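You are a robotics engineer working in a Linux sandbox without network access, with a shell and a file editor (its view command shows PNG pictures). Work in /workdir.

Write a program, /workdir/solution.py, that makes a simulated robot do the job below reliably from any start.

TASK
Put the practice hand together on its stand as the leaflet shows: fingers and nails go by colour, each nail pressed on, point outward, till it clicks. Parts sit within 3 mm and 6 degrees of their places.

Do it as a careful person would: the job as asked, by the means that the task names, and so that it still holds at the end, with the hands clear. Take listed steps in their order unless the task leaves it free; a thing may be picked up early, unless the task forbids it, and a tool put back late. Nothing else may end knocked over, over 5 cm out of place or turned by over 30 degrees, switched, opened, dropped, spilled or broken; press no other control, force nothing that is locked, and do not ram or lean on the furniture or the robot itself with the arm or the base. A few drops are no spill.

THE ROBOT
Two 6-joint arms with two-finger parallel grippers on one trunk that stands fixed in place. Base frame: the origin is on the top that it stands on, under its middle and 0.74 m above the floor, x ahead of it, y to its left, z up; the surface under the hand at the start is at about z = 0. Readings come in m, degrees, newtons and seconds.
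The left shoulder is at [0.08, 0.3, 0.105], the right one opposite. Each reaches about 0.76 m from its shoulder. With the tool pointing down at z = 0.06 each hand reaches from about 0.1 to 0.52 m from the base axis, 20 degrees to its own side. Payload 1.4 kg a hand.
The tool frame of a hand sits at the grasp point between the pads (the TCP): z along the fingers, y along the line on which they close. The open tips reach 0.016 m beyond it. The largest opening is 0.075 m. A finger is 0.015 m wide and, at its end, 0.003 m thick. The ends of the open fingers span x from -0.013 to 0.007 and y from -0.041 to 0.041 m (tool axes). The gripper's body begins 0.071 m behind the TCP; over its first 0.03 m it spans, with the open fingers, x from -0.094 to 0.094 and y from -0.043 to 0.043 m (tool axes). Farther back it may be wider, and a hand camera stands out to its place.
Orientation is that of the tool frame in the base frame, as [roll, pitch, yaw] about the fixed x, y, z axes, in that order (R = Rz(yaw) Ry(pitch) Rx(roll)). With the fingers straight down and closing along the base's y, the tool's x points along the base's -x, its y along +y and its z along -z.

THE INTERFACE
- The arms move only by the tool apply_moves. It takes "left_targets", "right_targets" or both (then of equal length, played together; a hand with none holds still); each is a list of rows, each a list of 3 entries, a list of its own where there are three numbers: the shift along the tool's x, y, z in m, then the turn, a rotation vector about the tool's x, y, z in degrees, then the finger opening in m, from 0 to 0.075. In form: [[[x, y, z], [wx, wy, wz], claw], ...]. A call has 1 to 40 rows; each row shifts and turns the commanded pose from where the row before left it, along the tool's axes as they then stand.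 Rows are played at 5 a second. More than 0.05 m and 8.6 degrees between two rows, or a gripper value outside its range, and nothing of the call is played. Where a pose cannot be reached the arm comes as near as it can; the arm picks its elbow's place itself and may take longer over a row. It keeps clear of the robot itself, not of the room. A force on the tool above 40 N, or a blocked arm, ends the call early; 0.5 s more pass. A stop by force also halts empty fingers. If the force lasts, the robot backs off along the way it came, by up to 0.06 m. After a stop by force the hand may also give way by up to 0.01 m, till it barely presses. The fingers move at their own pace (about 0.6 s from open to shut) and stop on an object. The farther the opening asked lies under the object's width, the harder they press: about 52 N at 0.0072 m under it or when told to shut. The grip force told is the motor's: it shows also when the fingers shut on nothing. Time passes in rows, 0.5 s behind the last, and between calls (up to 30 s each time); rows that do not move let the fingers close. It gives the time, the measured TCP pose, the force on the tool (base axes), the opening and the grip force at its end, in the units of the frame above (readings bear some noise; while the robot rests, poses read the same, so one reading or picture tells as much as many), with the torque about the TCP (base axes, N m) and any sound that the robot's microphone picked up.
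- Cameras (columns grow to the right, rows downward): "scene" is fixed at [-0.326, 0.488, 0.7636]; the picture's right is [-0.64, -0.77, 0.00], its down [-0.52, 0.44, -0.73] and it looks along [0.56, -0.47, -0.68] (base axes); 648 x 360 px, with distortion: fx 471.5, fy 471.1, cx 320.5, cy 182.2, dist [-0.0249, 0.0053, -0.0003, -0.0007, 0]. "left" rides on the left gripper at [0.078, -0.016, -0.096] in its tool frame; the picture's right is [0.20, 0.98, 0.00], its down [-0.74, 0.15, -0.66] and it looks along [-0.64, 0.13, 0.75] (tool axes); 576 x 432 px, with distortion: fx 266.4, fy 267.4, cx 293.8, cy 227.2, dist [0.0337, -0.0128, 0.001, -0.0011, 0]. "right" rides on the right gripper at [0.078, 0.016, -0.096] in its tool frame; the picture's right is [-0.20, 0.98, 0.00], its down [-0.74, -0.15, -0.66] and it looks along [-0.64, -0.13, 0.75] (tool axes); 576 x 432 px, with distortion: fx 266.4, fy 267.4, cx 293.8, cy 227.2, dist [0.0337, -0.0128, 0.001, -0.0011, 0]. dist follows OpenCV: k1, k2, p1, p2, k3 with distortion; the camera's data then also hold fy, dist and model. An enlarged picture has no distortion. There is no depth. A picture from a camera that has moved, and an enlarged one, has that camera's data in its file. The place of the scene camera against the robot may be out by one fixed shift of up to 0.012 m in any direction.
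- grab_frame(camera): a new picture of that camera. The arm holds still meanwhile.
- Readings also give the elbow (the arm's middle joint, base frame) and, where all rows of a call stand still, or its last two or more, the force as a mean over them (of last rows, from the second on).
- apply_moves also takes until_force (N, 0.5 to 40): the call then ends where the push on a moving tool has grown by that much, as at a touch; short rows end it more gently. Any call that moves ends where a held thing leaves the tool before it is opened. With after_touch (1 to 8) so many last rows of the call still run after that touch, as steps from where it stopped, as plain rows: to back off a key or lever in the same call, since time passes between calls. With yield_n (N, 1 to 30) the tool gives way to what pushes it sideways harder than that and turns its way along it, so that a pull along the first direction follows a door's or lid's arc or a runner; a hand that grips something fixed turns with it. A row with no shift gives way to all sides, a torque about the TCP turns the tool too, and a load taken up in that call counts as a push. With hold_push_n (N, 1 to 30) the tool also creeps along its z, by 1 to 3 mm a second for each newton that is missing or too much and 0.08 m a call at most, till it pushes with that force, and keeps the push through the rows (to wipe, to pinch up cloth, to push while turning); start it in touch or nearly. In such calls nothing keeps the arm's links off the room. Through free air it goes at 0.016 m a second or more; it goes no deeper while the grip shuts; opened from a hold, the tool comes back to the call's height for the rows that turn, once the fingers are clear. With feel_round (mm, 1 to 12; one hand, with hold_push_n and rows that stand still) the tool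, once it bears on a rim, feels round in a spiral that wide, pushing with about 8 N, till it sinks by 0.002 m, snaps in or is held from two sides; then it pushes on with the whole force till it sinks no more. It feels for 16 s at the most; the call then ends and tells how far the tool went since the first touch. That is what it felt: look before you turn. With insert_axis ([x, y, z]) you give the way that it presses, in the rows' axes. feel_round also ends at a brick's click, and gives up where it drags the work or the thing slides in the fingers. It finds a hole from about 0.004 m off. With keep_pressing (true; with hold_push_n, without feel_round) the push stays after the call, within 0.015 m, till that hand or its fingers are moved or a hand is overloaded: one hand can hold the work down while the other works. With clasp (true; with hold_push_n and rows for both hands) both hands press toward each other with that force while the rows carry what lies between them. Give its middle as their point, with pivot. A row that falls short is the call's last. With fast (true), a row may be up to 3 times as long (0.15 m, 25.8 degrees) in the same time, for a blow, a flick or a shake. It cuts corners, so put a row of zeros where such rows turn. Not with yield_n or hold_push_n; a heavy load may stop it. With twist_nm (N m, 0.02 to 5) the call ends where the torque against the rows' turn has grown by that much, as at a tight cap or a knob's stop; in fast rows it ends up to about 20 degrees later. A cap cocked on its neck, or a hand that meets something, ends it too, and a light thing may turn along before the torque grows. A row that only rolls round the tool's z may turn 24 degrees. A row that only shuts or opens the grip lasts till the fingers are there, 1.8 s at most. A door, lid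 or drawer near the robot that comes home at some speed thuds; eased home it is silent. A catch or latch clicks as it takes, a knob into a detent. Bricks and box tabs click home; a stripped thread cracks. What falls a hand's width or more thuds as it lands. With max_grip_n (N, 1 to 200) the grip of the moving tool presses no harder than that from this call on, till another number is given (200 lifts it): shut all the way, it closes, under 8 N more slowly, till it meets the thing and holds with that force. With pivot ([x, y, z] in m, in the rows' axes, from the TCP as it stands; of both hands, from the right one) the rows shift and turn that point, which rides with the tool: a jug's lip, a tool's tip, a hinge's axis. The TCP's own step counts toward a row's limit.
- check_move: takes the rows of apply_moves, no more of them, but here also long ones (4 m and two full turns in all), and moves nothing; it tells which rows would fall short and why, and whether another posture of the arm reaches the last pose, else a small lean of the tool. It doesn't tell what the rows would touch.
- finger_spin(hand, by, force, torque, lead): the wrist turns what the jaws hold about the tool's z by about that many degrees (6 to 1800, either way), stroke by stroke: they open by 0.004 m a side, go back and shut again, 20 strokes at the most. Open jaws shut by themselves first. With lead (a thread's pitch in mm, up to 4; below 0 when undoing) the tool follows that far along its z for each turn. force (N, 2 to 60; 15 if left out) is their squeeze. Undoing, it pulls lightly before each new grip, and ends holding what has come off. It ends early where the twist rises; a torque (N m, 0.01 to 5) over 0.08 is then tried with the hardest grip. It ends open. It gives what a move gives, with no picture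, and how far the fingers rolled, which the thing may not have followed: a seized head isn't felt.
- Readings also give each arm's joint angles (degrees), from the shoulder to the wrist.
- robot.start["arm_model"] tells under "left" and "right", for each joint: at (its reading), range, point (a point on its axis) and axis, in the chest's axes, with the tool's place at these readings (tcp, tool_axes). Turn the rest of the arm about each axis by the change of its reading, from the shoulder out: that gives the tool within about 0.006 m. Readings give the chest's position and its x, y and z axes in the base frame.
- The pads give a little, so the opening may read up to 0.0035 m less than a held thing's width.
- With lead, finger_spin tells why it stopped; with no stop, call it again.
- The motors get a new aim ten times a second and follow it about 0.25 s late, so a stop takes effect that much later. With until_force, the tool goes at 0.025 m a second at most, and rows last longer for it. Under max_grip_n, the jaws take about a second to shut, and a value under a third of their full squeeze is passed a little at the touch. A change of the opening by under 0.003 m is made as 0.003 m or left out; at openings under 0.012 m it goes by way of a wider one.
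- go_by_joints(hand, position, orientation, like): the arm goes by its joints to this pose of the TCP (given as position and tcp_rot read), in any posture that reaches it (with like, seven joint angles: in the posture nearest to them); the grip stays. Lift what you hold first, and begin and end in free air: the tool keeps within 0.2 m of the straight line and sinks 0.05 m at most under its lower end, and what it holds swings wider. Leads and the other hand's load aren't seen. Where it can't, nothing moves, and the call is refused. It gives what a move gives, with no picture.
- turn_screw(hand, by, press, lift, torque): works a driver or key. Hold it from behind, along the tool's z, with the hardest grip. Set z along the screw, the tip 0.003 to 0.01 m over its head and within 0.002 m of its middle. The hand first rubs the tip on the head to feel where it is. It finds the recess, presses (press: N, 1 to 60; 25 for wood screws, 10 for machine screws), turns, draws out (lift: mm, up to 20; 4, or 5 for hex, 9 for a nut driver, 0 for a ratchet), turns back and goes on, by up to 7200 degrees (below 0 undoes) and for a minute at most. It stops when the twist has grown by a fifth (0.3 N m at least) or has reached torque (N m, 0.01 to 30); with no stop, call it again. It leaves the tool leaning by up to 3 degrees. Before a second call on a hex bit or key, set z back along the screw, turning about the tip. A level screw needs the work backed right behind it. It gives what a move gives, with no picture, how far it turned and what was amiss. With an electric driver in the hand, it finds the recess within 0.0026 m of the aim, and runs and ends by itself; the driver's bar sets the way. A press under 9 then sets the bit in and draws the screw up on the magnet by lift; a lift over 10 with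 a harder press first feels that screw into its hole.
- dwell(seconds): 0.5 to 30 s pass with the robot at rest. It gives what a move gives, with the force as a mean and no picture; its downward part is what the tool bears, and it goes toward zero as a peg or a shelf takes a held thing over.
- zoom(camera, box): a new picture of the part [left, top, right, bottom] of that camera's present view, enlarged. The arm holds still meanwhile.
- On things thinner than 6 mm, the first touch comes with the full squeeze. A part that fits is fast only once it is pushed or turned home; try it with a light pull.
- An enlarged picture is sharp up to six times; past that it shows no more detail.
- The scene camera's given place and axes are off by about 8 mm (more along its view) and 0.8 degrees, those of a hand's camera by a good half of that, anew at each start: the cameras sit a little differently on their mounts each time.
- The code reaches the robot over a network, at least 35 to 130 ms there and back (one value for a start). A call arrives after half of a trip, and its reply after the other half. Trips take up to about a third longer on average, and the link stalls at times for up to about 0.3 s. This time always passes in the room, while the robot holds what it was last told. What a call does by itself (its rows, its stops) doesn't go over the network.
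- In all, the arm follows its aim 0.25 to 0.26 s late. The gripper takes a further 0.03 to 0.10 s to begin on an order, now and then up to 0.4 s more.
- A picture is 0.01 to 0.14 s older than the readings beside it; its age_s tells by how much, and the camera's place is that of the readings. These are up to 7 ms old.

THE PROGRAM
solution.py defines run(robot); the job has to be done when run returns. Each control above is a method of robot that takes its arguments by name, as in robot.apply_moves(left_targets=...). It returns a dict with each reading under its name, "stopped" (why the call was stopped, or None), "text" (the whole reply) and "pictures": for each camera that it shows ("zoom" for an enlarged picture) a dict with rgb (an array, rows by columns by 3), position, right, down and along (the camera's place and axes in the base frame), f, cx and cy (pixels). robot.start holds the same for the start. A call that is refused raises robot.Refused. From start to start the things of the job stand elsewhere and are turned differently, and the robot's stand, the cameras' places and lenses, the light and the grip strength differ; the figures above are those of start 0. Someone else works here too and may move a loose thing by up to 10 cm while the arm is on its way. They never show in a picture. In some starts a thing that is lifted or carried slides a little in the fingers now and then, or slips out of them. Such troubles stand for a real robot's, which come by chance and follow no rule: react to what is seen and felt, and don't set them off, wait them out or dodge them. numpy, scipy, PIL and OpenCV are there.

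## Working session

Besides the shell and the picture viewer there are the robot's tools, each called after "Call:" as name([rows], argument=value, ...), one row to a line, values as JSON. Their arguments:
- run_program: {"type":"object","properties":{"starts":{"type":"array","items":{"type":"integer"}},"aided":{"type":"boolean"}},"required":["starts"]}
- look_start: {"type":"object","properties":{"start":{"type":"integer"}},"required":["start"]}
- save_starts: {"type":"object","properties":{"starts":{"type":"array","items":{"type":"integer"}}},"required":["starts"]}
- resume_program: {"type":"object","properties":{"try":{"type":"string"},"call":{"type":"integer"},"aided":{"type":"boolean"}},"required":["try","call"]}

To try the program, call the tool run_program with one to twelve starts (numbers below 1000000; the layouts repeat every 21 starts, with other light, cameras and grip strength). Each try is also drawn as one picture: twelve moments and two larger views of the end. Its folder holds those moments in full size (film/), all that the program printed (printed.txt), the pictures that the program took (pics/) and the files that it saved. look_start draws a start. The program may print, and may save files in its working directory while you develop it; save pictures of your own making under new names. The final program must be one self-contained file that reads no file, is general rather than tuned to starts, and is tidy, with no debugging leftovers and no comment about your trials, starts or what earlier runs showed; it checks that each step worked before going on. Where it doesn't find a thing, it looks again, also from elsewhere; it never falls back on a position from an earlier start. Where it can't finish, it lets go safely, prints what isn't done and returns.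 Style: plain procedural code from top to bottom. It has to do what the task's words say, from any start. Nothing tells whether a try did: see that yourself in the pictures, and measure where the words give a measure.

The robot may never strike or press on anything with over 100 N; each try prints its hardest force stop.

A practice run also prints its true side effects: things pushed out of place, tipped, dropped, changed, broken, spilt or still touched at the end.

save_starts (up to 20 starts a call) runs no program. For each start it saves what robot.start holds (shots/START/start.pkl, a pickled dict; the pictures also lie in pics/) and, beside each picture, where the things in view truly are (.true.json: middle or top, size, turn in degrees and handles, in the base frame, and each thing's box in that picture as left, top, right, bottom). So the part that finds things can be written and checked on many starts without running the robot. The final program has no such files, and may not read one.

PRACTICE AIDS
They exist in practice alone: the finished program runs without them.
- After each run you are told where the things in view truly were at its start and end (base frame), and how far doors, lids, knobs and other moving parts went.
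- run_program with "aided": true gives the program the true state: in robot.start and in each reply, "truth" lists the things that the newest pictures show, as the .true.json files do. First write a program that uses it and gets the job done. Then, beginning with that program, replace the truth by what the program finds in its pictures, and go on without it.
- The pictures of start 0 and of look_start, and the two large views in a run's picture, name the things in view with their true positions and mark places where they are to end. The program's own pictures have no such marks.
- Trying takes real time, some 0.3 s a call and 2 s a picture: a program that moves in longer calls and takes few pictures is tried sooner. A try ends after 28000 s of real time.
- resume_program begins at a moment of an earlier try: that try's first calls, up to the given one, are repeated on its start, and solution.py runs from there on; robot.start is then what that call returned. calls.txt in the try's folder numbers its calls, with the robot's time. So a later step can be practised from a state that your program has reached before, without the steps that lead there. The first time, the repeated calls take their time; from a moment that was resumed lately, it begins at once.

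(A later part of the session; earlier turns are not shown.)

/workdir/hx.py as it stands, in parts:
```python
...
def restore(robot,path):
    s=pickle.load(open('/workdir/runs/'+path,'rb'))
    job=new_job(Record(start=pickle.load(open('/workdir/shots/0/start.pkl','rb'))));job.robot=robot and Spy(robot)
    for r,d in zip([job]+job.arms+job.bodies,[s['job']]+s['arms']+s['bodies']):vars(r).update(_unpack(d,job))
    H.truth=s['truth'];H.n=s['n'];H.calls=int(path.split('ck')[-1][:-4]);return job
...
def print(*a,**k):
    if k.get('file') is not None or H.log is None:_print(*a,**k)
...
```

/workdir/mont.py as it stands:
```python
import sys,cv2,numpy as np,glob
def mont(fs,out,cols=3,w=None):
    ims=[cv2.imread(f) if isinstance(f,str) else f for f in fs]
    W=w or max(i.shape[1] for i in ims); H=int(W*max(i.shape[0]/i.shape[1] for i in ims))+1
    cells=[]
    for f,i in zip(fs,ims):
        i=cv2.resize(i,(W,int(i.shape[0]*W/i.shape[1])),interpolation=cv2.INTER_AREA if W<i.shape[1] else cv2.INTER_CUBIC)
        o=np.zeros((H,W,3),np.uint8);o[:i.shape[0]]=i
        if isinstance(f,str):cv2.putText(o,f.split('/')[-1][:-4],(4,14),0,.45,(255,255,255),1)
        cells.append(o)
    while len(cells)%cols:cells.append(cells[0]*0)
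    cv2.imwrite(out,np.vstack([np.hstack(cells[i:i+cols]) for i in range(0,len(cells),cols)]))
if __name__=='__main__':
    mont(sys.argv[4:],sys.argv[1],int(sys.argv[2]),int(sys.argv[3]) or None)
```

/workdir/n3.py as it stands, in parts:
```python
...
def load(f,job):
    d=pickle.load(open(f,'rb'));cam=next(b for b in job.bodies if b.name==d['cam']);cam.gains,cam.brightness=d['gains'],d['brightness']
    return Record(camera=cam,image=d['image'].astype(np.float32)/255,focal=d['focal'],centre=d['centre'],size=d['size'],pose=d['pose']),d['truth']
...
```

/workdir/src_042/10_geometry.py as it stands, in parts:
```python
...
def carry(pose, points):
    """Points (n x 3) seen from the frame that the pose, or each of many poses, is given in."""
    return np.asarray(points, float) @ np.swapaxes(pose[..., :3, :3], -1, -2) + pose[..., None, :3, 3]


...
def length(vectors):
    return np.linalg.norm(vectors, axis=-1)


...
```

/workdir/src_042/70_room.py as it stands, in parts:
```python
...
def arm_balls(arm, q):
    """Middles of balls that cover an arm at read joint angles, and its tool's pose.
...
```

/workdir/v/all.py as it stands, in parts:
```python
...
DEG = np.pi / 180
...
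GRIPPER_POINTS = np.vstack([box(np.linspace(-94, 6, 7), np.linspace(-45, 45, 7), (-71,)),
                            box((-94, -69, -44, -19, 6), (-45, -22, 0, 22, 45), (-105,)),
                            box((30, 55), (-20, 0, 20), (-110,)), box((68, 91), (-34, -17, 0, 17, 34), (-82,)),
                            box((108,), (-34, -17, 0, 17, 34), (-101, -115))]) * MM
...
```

View /workdir/v/a.png

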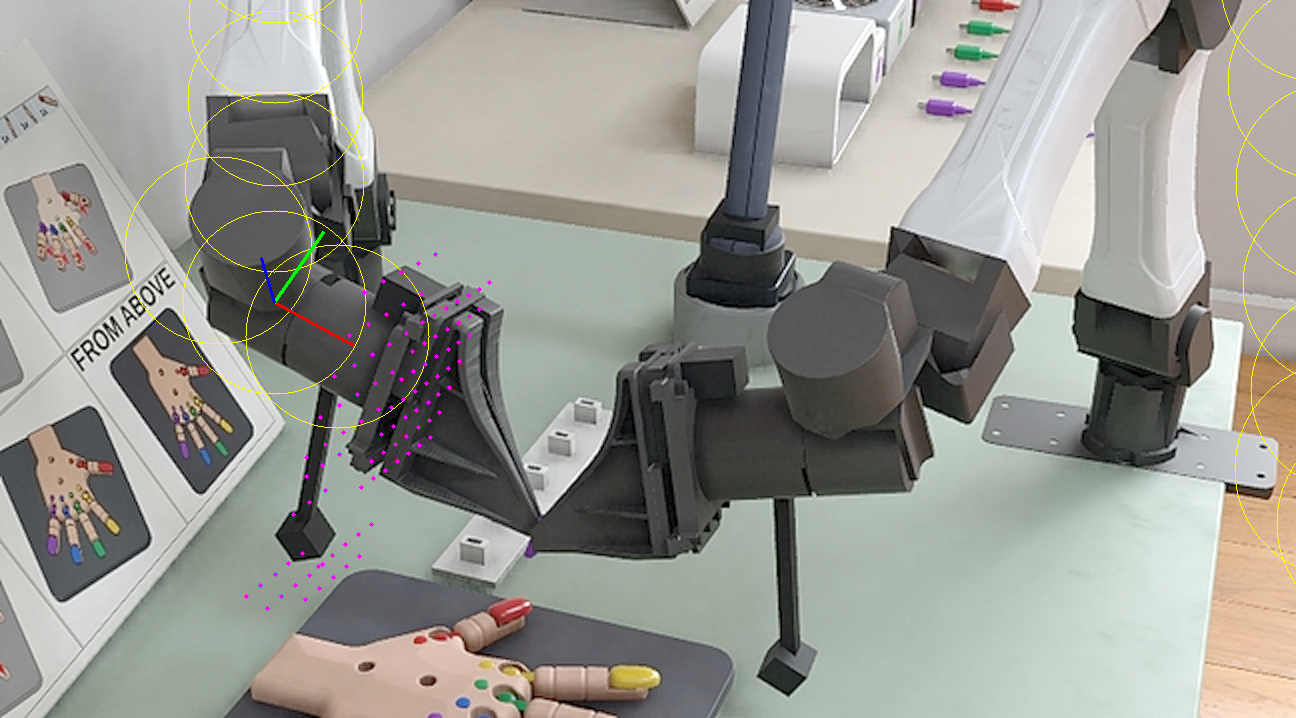

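```bash
cd /workdir && cat > o7.py <<'E'
from hx import *
for s,t,side in ((464,726,0),(471,655,1),(471,453,0),(471,1013,0)):
    M=np.load('runs/043_start%d/misses.npy'%s)
    job=restore(None,'043_start471/ck242.pkl');arm=job.arms[side];arm.errors=np.zeros(18)
    for m in M[M[:,-1]>t][:1]:
        q=m[-25:-19];balls,tool=arm_balls(arm,q)
        g=carry(tool,GRIPPER_POINTS);k=length(g[:,:2]).argmin()
        print(s,t,(q/DEG).round(0),'tool',tool[:3,3]*1000,'\n  balls',(length(balls[7:,:2])*1000).round(0),'z',(balls[7:,2]*1000).round(0),'grip',length(g[k,:2]).round(3)*1000,GRIPPER_POINTS[k]*1000,g[k,2]*1000, 'own',length(balls[-3:,None]-balls[None,:5]).min(1)*1000)
E
python3 o7.py
```

```text
464 726 [-107.  -10.  128.   76.  -20.   71.] tool [105.9 125.9  93.6] 
  balls [275. 228. 181. 135.  90.  78. 107. 113. 120. 174. 140.] z [404. 378. 352. 326. 300. 248. 228. 192. 143. 207. 127.] grip 71.0 [ -69.   45. -105.] 156.75800504860945 own [170.4 198.7 161.9]
471 655 [ 77.  32.  86.  82. -10.  12.] tool [ 86.1 -15.2  54.3] 
  balls [139. 125. 129. 148. 178. 190. 160. 147. 142.  92. 106.] z [365. 339. 313. 287. 261. 209. 192. 155. 106. 168.  88.] grip 58.0 [ 68.  34. -82.] 158.1570003179843 own [290.4 165.8 260.5]
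471 453 [-113.  -16.  119.   69.    5.    5.] tool [-22.9 130.3 120.8] 
  balls [317. 266. 215. 165. 118.  88. 109. 107.  94. 202. 120.] z [411. 399. 388. 376. 365. 325. 291. 252. 208. 204. 168.] grip 37.0 [-94.  45. -71.] 201.21501809176428 own [237.1 112.  192.9]
471 1013 [-117.  -14.  115.   75.    6.   13.] tool [-29.6 142.6 130. ] 
  balls [308. 258. 209. 162. 121.  97. 117. 119. 114. 198. 133.] z [414. 404. 394. 383. 373. 331. 299. 259. 215. 218. 176.] grip 62.0 [ -94.   45. -105.] 238.4627506607267 own [234.7 113.5 190.4]
```

```bash
cd /workdir && cat > pre.sh <<'E'
#!/bin/bash
# pre.sh run start from to [width]
grep -av "guessed\|renewed\|glimpse\|survey\| force \|stops so\|CHECK\|peek${6:+\|$6}" runs/$1_start$2/log.txt | awk -F'[][]' -v a=$3 -v b=$4 '$2>=a && $2<=b' | sed 's/seated False clicked False//; s/advance \([a-z ]*\) \[.*\] *T/adv T/; s/  */ /g; s/\[ /[/g; s/ \]/]/g; s/\(\.[0-9][0-9]\)[0-9]*/\1/g; s/\(fit [0-9]*\) [a-z]* \([a-z ]* m[^ ]* n[^ ]* s[^ ]*\).*/\1 \2/; s/; the commanded.*//; s/STOPPED stopped in//' | cut -c1-${5:-120} | uniq
E
chmod +x pre.sh; for a in "470 1480 1505" "470 1745 1795" "466 1462 1488" "466 1745 1771" "467 600 675"; do echo == $a; ./pre.sh 043 $a 110 "\] adv"| tail -$([ "${a:0:3}" = 467 ] && echo 16 || echo 9); done; python3 mont.py v/a.png 4 360 runs/043_start463/f{252,253,259,260}.jpg
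```

```text
== 470 1480 1505
[1487] shut 13.79 T [110. -74. 6.] yaw -59 tilt 24
[1488] fit 267 yellow nail m0.86 n36 s0.9
[1488] deliver [0.1 -0.4 14. 91.7 -0.4 179.7] seat 0.1 rest 1.4 [43. -125. -24. -0.]
[1493] fit 268 yellow finger m0.95 n72 s0.6
[1496] fit 269 yellow nail m0.84 n36 s0.9
[1496] fit 270 yellow finger m0.93 n66 s0.9
[1504] fit 271 yellow finger m0.91 n42 s0.8
[1505]  row 1 (left hand): the held thing left the tool
[1505] SETBACK the yellow nail slipped out of the jaws
== 470 1745 1795
[1784] fit 311 blue nail m0.94 n68 s0.9
[1785] fit 312 blue nail m0.97 n70 s1.1
[1787] down [-0.2 0.1 -0.2 -0.3 0.5 -0.1] T [232. -192. 5.] yaw -51 tilt 42
[1789] shut 27.2 T [231. -192. 5.] yaw -51 tilt 42
[1791] fit 313 blue nail m0.81 n52 s2.2
[1791] lifted T [230. -192. 30.] yaw -50 tilt 42 27.2
[1791] deliver [-7.7 0.6 9.7 0.2 -1. 129.1] seat inf rest 6.6 [281. -89. 0. 15.]
[1794]  row 9 (right hand): the held thing left the tool
[1794] SETBACK the blue nail slipped out of the jaws
== 466 1462 1488
[1470] before [1.3 0.5 6.1 -0.1 -0.6 0.] TRUE off [1. 2.6 6.8 3.] tilt 2
[1470] fit 241 purple nail m0.79 n30 s0.4
[1470] fit 242 purple finger m0.98 n56 s1.2
[1476] fit 243 purple finger m0.96 n27 s0.5
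[1485] before [3.1 -0.4 5.8 -0.3 -0.1 -0.2] TRUE off [-0.4 0.4 6.8 5.] tilt 4
[1486] fit 244 purple nail m0.76 n28 s0.8
[1486] fit 245 purple finger m0.61 n27 s1.0
[1488]  row 2 (left hand): the held thing left the tool
[1488] SETBACK the purple nail slipped out of the jaws
== 466 1745 1771
[1756] fit 282 purple nail m0.93 n67 s1.4
[1757] fit 283 purple nail m0.94 n68 s0.9
[1767] shut 13.0 T [143. 152. 6.] yaw 153 tilt 5
[1768] fit 284 purple nail m0.82 n28 s0.8
[1768] deliver [-4.5 -1.8 13.7 91.2 -19. -179.4] seat 1.0 rest 4.4 [123. 117. -24. 0.]
[1771]  row 10 (left hand): the held thing left the tool
[1771] TEXT heard: thud
[1771] SETBACK the purple nail slipped out of the jaws
== 467 600 675
[620] pressed 0 0 False [-0.2 0.4 4.2 -0.2 1.3 -0.4] TRUE off [-0.4 -1.1 5.8 -0.] tilt 8
[626] TEXT heard: snap
[626] SETBACK the left arm stopped short
[629] fit 110 red nail m0.82 n59 s2.4
[629] review red nail [-0.9 2.1 -0. 5.1 1.9 -0.6] TRUE off [-0.5 -0.2 1.8 -1.] tilt 7
[629] DONE red nail TRUE off [-0.5 -0.2 1.8 -1.] tilt 7
[649] examine yellow nail True 2.34 lead 0.28 [434.4 -271.4 5.5 164.2 -22.6 -0.3] T [437. -271. 6.] yaw 164 ti
[649] pick right [0. -7.8 14.6 -90. 0. -153.] cost 1.2
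[658] fit 112 yellow nail m1.00 n72 s0.9
[660] fit 113 yellow nail m1.00 n72 s1.6
[667] shut 14.4 T [436. -272. 6.] yaw 164 tilt 24
[668] fit 114 yellow nail m1.00 n39 s1.3
[668] deliver [0.9 -6.7 16. -89. -1.7 -155.5] seat inf rest 1.8 [267. -7. -24. -0.]
[673] fit 115 yellow nail m0.97 n37 s0.4
[674]  row 3 (right hand): the held thing left the tool
[674] SETBACK the yellow nail slipped out of the jaws
```

View /workdir/v/a.png

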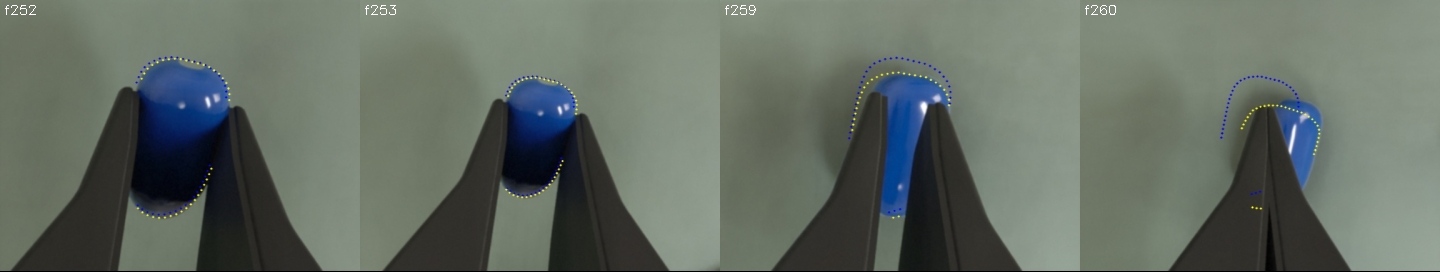

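```bash
cd /workdir && cat > o8.py <<'E'
import sys,re,glob
num=lambda s:[float(x) for x in re.findall(r'-?\d+\.?\d*',s)]
for d in sorted(glob.glob('runs/%s_start*'%sys.argv[1])):
    g=None;seq=[];f=0
    for l in open(d+'/log.txt',errors='ignore'):
        t,_,b=l.partition('] ');b=b.strip()
        if b.startswith('shut'):op=num(b)[0]
        if b.startswith('deliver'):g=num(b)[:6];seq=[]
        if b.startswith('force'):f=num(b)[0]
        if b.startswith('before'):
            n=num(b);seq.append('b(%+.1f,%+.1f t%d)'%(n[6],n[7],n[10]) if len(n)>10 else 'b')
        if b.startswith(('pressed','harder')):
            n=num(b.split('TRUE')[-1]);seq.append('%s%d%s z%.0f t%d'%(b[0],f,'!' if 'True' in b else '',n[2],n[4]))
        if b.startswith('review') and 'nail' in b and seq:
            n=num(b)
            import numpy as np
            from scipy.spatial.transform import Rotation
            R=Rotation.from_euler('ZXY',g[3:],degrees=True).as_matrix();pad=np.array(g[:3])+R@[1.1,0,9.5]
            print(d[-3:],b.split()[1][:3],'op%.1f pad(%+.1f,%.1f) tilt%+3.0f lean%+3.0f'%(op,pad[1],pad[2],np.degrees(np.arcsin(R[2,0])),g[4]),' '.join(seq[-4:]),'=> p%+.0f r%+.0f t%d'%(n[3],n[4],n[10]));seq=[]
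E
python3 o8.py 043
```

```text
462 red op13.7 pad(-2.2,5.0) tilt -1 lean -0 b(+0.3,+0.3 t1) p18! z2 t1 => p-1 r+0 t1
462 yel op13.7 pad(-1.4,4.5) tilt -1 lean +0 b(+0.7,+1.2 t1) b(-0.6,+0.6 t1) p18! z2 t1 => p-1 r+1 t1
462 gre op13.7 pad(-1.8,4.6) tilt -3 lean -0 b(-0.3,-0.2 t3) p22 z3 t3 h34 z3 t3 => p-1 r+1 t3
462 blu op13.9 pad(-2.2,7.8) tilt+26 lean -0 b(+1.9,+0.7 t8) p22! z2 t7 => p+1 r+3 t6
462 pur op13.9 pad(-3.2,4.9) tilt +1 lean +5 b(-0.1,+0.6 t1) p22 z3 t1 h34 z3 t1 => p-2 r-0 t3
463 red op14.5 pad(-2.2,4.8) tilt -1 lean -3 b(-0.3,-0.1 t1) p22 z1 t1 h26! z2 t1 => p+0 r-2 t2
463 yel op14.5 pad(-1.6,6.7) tilt+13 lean +4 b(+0.9,-1.9 t5) p22 z3 t5 h34! z2 t4 => p+4 r+3 t4
463 gre op14.5 pad(-1.3,7.8) tilt+16 lean -0 b(+0.2,+0.1 t4) b(+0.0,+0.8 t4) p22 z3 t4 h30! z3 t3 => p+3 r-3 t4
463 pur op14.5 pad(-1.9,4.7) tilt -0 lean -1 b(-0.3,+0.3 t1) p18! z2 t1 => p+2 r-1 t1
464 red op13.8 pad(-1.8,5.3) tilt-13 lean +1 b(+0.0,-0.5 t1) p22 z3 t1 h34 z3 t1 => p+1 r-1 t0
464 yel op13.8 pad(-2.6,5.8) tilt-10 lean -1 b(+0.7,-0.0 t3) p18! z2 t3 => p-2 r+0 t3
464 gre op13.6 pad(-2.1,7.6) tilt-11 lean -0 b(+0.3,+0.8 t0) p18! z1 t1 => p+2 r+0 t0
464 blu op13.8 pad(-2.6,5.9) tilt -0 lean -8 b(+0.5,-1.2 t0) p22 z3 t0 h34! z2 t1 => p+0 r-1 t2
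464 pur op12.5 pad(-2.4,7.8) tilt+13 lean+20 b(+1.3,+0.4 t5) p22! z4 t5 => p+1 r+3 t5
465 red op14.6 pad(-2.7,5.7) tilt +9 lean -1 b(-0.1,-0.7 t2) p18! z2 t2 => p+0 r-2 t2
465 yel op14.6 pad(-2.7,5.9) tilt +7 lean +2 b(+0.1,-0.9 t1) p22 z2 t1 h26! z2 t1 => p+2 r-0 t4
465 gre op14.4 pad(-1.8,5.3) tilt +8 lean +1 b(+1.5,+0.8 t6) p22 z4 t6 h34 z4 t6 => p+3 r+3 t8
465 blu op14.4 pad(-2.7,6.8) tilt +3 lean +0 b(+0.3,+0.5 t1) p18! z1 t1 => p-0 r+0 t1
465 pur op14.4 pad(-2.9,5.2) tilt +1 lean -2 b(+0.0,+0.9 t1) p18! z1 t1 => p+0 r+2 t2
466 red op14.0 pad(-2.8,5.4) tilt-18 lean +1 b(-0.7,-0.6 t1) p22 z2 t1 h30! z1 t1 => p+5 r+1 t4
466 yel op13.8 pad(-1.5,6.8) tilt+16 lean+10 b(+0.6,-0.5 t7) p22 z3 t7 h34 z3 t5 => p+1 r+0 t5
466 gre op14.0 pad(-2.4,5.7) tilt+10 lean +3 b(-0.7,-0.7 t0) p18! z2 t1 => p-2 r+0 t1
466 blu op13.5 pad(-2.2,5.6) tilt+10 lean-11 b(+0.5,-0.1 t2) p22 z2 t2 h34 z2 t3 => p-1 r+2 t4
466 pur op13.5 pad(-2.2,4.7) tilt-10 lean-15 p22 z5 t1 b(+1.2,-0.1 t0) p22 z5 t1 h34 z6 t1 => p-4 r+3 t1
467 red op14.4 pad(-5.9,7.3) tilt +7 lean -2 b(-0.0,-1.1 t8) p22 z6 t8 => p+5 r+2 t7
467 yel op14.4 pad(-2.3,4.9) tilt -1 lean +1 b(+0.0,+0.6 t1) p18! z1 t1 => p-0 r-0 t1
467 gre op14.4 pad(-1.8,4.9) tilt -1 lean -2 b(-0.3,+0.8 t1) p18! z2 t1 => p-4 r+2 t2
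467 blu op12.8 pad(-2.4,7.0) tilt -1 lean-10 b(-0.4,-1.4 t21) p22 z5 t21 h34 z5 t21 => p-1 r+2 t11
467 pur op14.4 pad(-3.0,5.0) tilt -2 lean +4 b(-0.1,+0.6 t1) p22 z3 t1 h34 z2 t1 => p-2 r-2 t5
468 red op14.4 pad(-2.2,6.5) tilt+10 lean +0 b(+1.1,+0.6 t3) p22 z7 t3 b(+0.3,+0.7 t2) p22! z1 t2 => p-1 r+0 t1
468 yel op14.3 pad(-3.5,8.4) tilt+26 lean +9 b(-0.1,+0.0 t1) p18! z2 t1 => p+3 r+1 t1
468 gre op14.3 pad(-1.7,7.5) tilt-18 lean -8 b(-0.3,-1.1 t2) p22! z2 t2 => p+0 r-1 t0
468 blu op14.3 pad(-1.9,8.3) tilt-27 lean -8 b(+0.3,+0.5 t1) b(-0.1,+0.3 t1) p22! z1 t0 => p-0 r+1 t0
468 pur op14.3 pad(-2.5,7.0) tilt-36 lean +2 b(+0.1,+0.1 t1) p14! z2 t1 => p-1 r-0 t1
470 red op13.8 pad(-2.4,5.0) tilt -0 lean +0 p22 z7 t1 b(+0.2,+1.7 t2) b(-0.5,+0.3 t1) p18! z1 t1 => p-2 r-0 t1
470 yel op13.8 pad(-2.2,4.8) tilt -2 lean -2 b(-0.1,+0.0 t2) p14! z2 t2 => p-1 r-0 t2
470 blu op13.8 pad(-2.3,5.3) tilt-10 lean +0 b(-0.3,-0.9 t1) p18! z2 t1 => p-0 r-1 t1
470 pur op13.4 pad(-2.8,6.0) tilt +1 lean+13 b(-0.1,+0.4 t2) p18! z3 t2 => p-1 r+0 t3
471 red op13.9 pad(-1.9,5.8) tilt +3 lean -4 b(+0.3,-0.9 t6) p22! z2 t6 => p-1 r-0 t5
471 yel op13.9 pad(-1.9,5.9) tilt +5 lean -2 b(+0.0,-0.5 t1) p22 z2 t1 h30! z2 t2 => p+2 r+1 t2
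471 blu op13.9 pad(-2.0,5.5) tilt +7 lean +0 b(+0.1,-1.2 t2) p22 z2 t2 h30! z2 t3 => p-0 r-1 t3
471 pur op13.9 pad(-3.2,6.0) tilt +6 lean -3 b(-0.2,-0.1 t8) p22! z2 t6 => p+0 r-4 t5
472 red op14.1 pad(-2.5,4.9) tilt+10 lean -2 b(+0.2,-0.2 t2) p22 z4 t2 h34 z4 t1 => p+1 r-2 t2
472 yel op13.7 pad(-3.9,7.3) tilt +1 lean -2 b(+0.3,-1.0 t2) p18! z1 t2 => p-2 r+0 t1
472 gre op14.1 pad(-2.6,4.8) tilt -8 lean -4 b(+0.7,-0.7 t1) p22 z3 t1 h34 z4 t2 => p-2 r-0 t4
472 blu op14.1 pad(-2.0,6.0) tilt -8 lean -7 b(+1.1,-0.2 t1) b(+0.5,-0.1 t1) p18! z2 t1 => p-1 r+2 t2
472 pur op14.1 pad(-2.1,7.3) tilt +5 lean +2 b(+0.1,+0.4 t3) p18! z2 t2 => p+0 r+3 t2
473 red op13.4 pad(-2.8,5.3) tilt -2 lean +1 b(+0.2,+0.2 t1) p18! z2 t1 => p-0 r-0 t1
473 yel op13.8 pad(-2.4,4.8) tilt +5 lean -2 b(+0.7,-0.9 t5) b(-0.4,-0.9 t4) p22 z3 t4 h34 z2 t4 => p+1 r-2 t4
473 gre op13.8 pad(-1.6,5.8) tilt +6 lean -3 b(+0.4,-0.1 t5) p22 z4 t6 h34 z2 t6 => p+2 r+2 t7
473 blu op13.8 pad(-2.4,5.7) tilt -2 lean -2 b(+0.3,+0.5 t5) p22! z2 t6 => p+1 r+1 t3
473 pur op13.8 pad(-2.0,5.4) tilt +9 lean -4 b(+0.0,+0.9 t4) p22 z3 t4 h34 z3 t4 => p-1 r-1 t5
```

```bash
cd /workdir && ls && wc -l src/*.py && cat build.py && cat sol_dev.py
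```

```text
__pycache__
ba1.py
ba2.py
ba3.py
ba4.py
ba5.py
ba6.py
build.py
cal1.py
cal2.py
col1.py
core.py
dev.py
e.py
e1.py
e2.py
ed.py
ex.py
f1.py
f2.py
g1.py
g2.py
hl1.py
hx.py
kin.py
lab.py
lf1.py
lf2.py
lg.sh
ls2.py
ls_truth.py
m_fing.py
m_nail.py
m_nail2.py
m_palm.py
m_palm2.py
m_stand.py
mock.py
mont.py
n1.py
n2.py
n3.py
n4.py
n5.py
o1.py
o2.py
o3.py
o4.py
o5.py
o6.py
o7.py
o8.py
off.py
p1.py
p2.py
p3.py
p4.py
p5.py
pics
pr1.py
pre.sh
r2.py
r_fing.py
refine.py
rp1.py
runs
shots
sl.sh
sol_chain.py
sol_dev.py
sol_palm.py
solution.py
src
src_033
src_037
src_040
src_041
src_042
src_old1
src_old2
src_old3
start0
sv1.py
t1.py
t10.py
t11.py
t2.py
t3.py
t4.py
t5.py
t6.py
t7.py
t8.py
t9.py
v
   137 src/10_geometry.py
   222 src/20_shapes.py
   100 src/30_arm.py
   125 src/40_filter.py
   279 src/50_seeing.py
   207 src/60_moving.py
   187 src/70_room.py
   124 src/74_spotting.py
   296 src/75_finding.py
   141 src/80_planning.py
   281 src/85_handling.py
   134 src/86_helping.py
    55 src/90_job.py
   176 src/95_run.py
  2464 total
import glob,sys
s=''.join(open(f).read() for f in sorted(glob.glob('/workdir/src/*.py'))).rstrip()+'\n'
open('/workdir/v/all.py','w').write(s)
if len(sys.argv)>1:open(sys.argv[1],'w').write(s)
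import sys; sys.path.insert(0,'/workdir')
import hx,traceback
def run(robot):
    try:hx.run(hx.Spy(robot))
    except Exception:hx.say('EXC',traceback.format_exc()[-1200:])
    hx.say('END calls',hx.H.calls,'cpu',hx.time.process_time())
```

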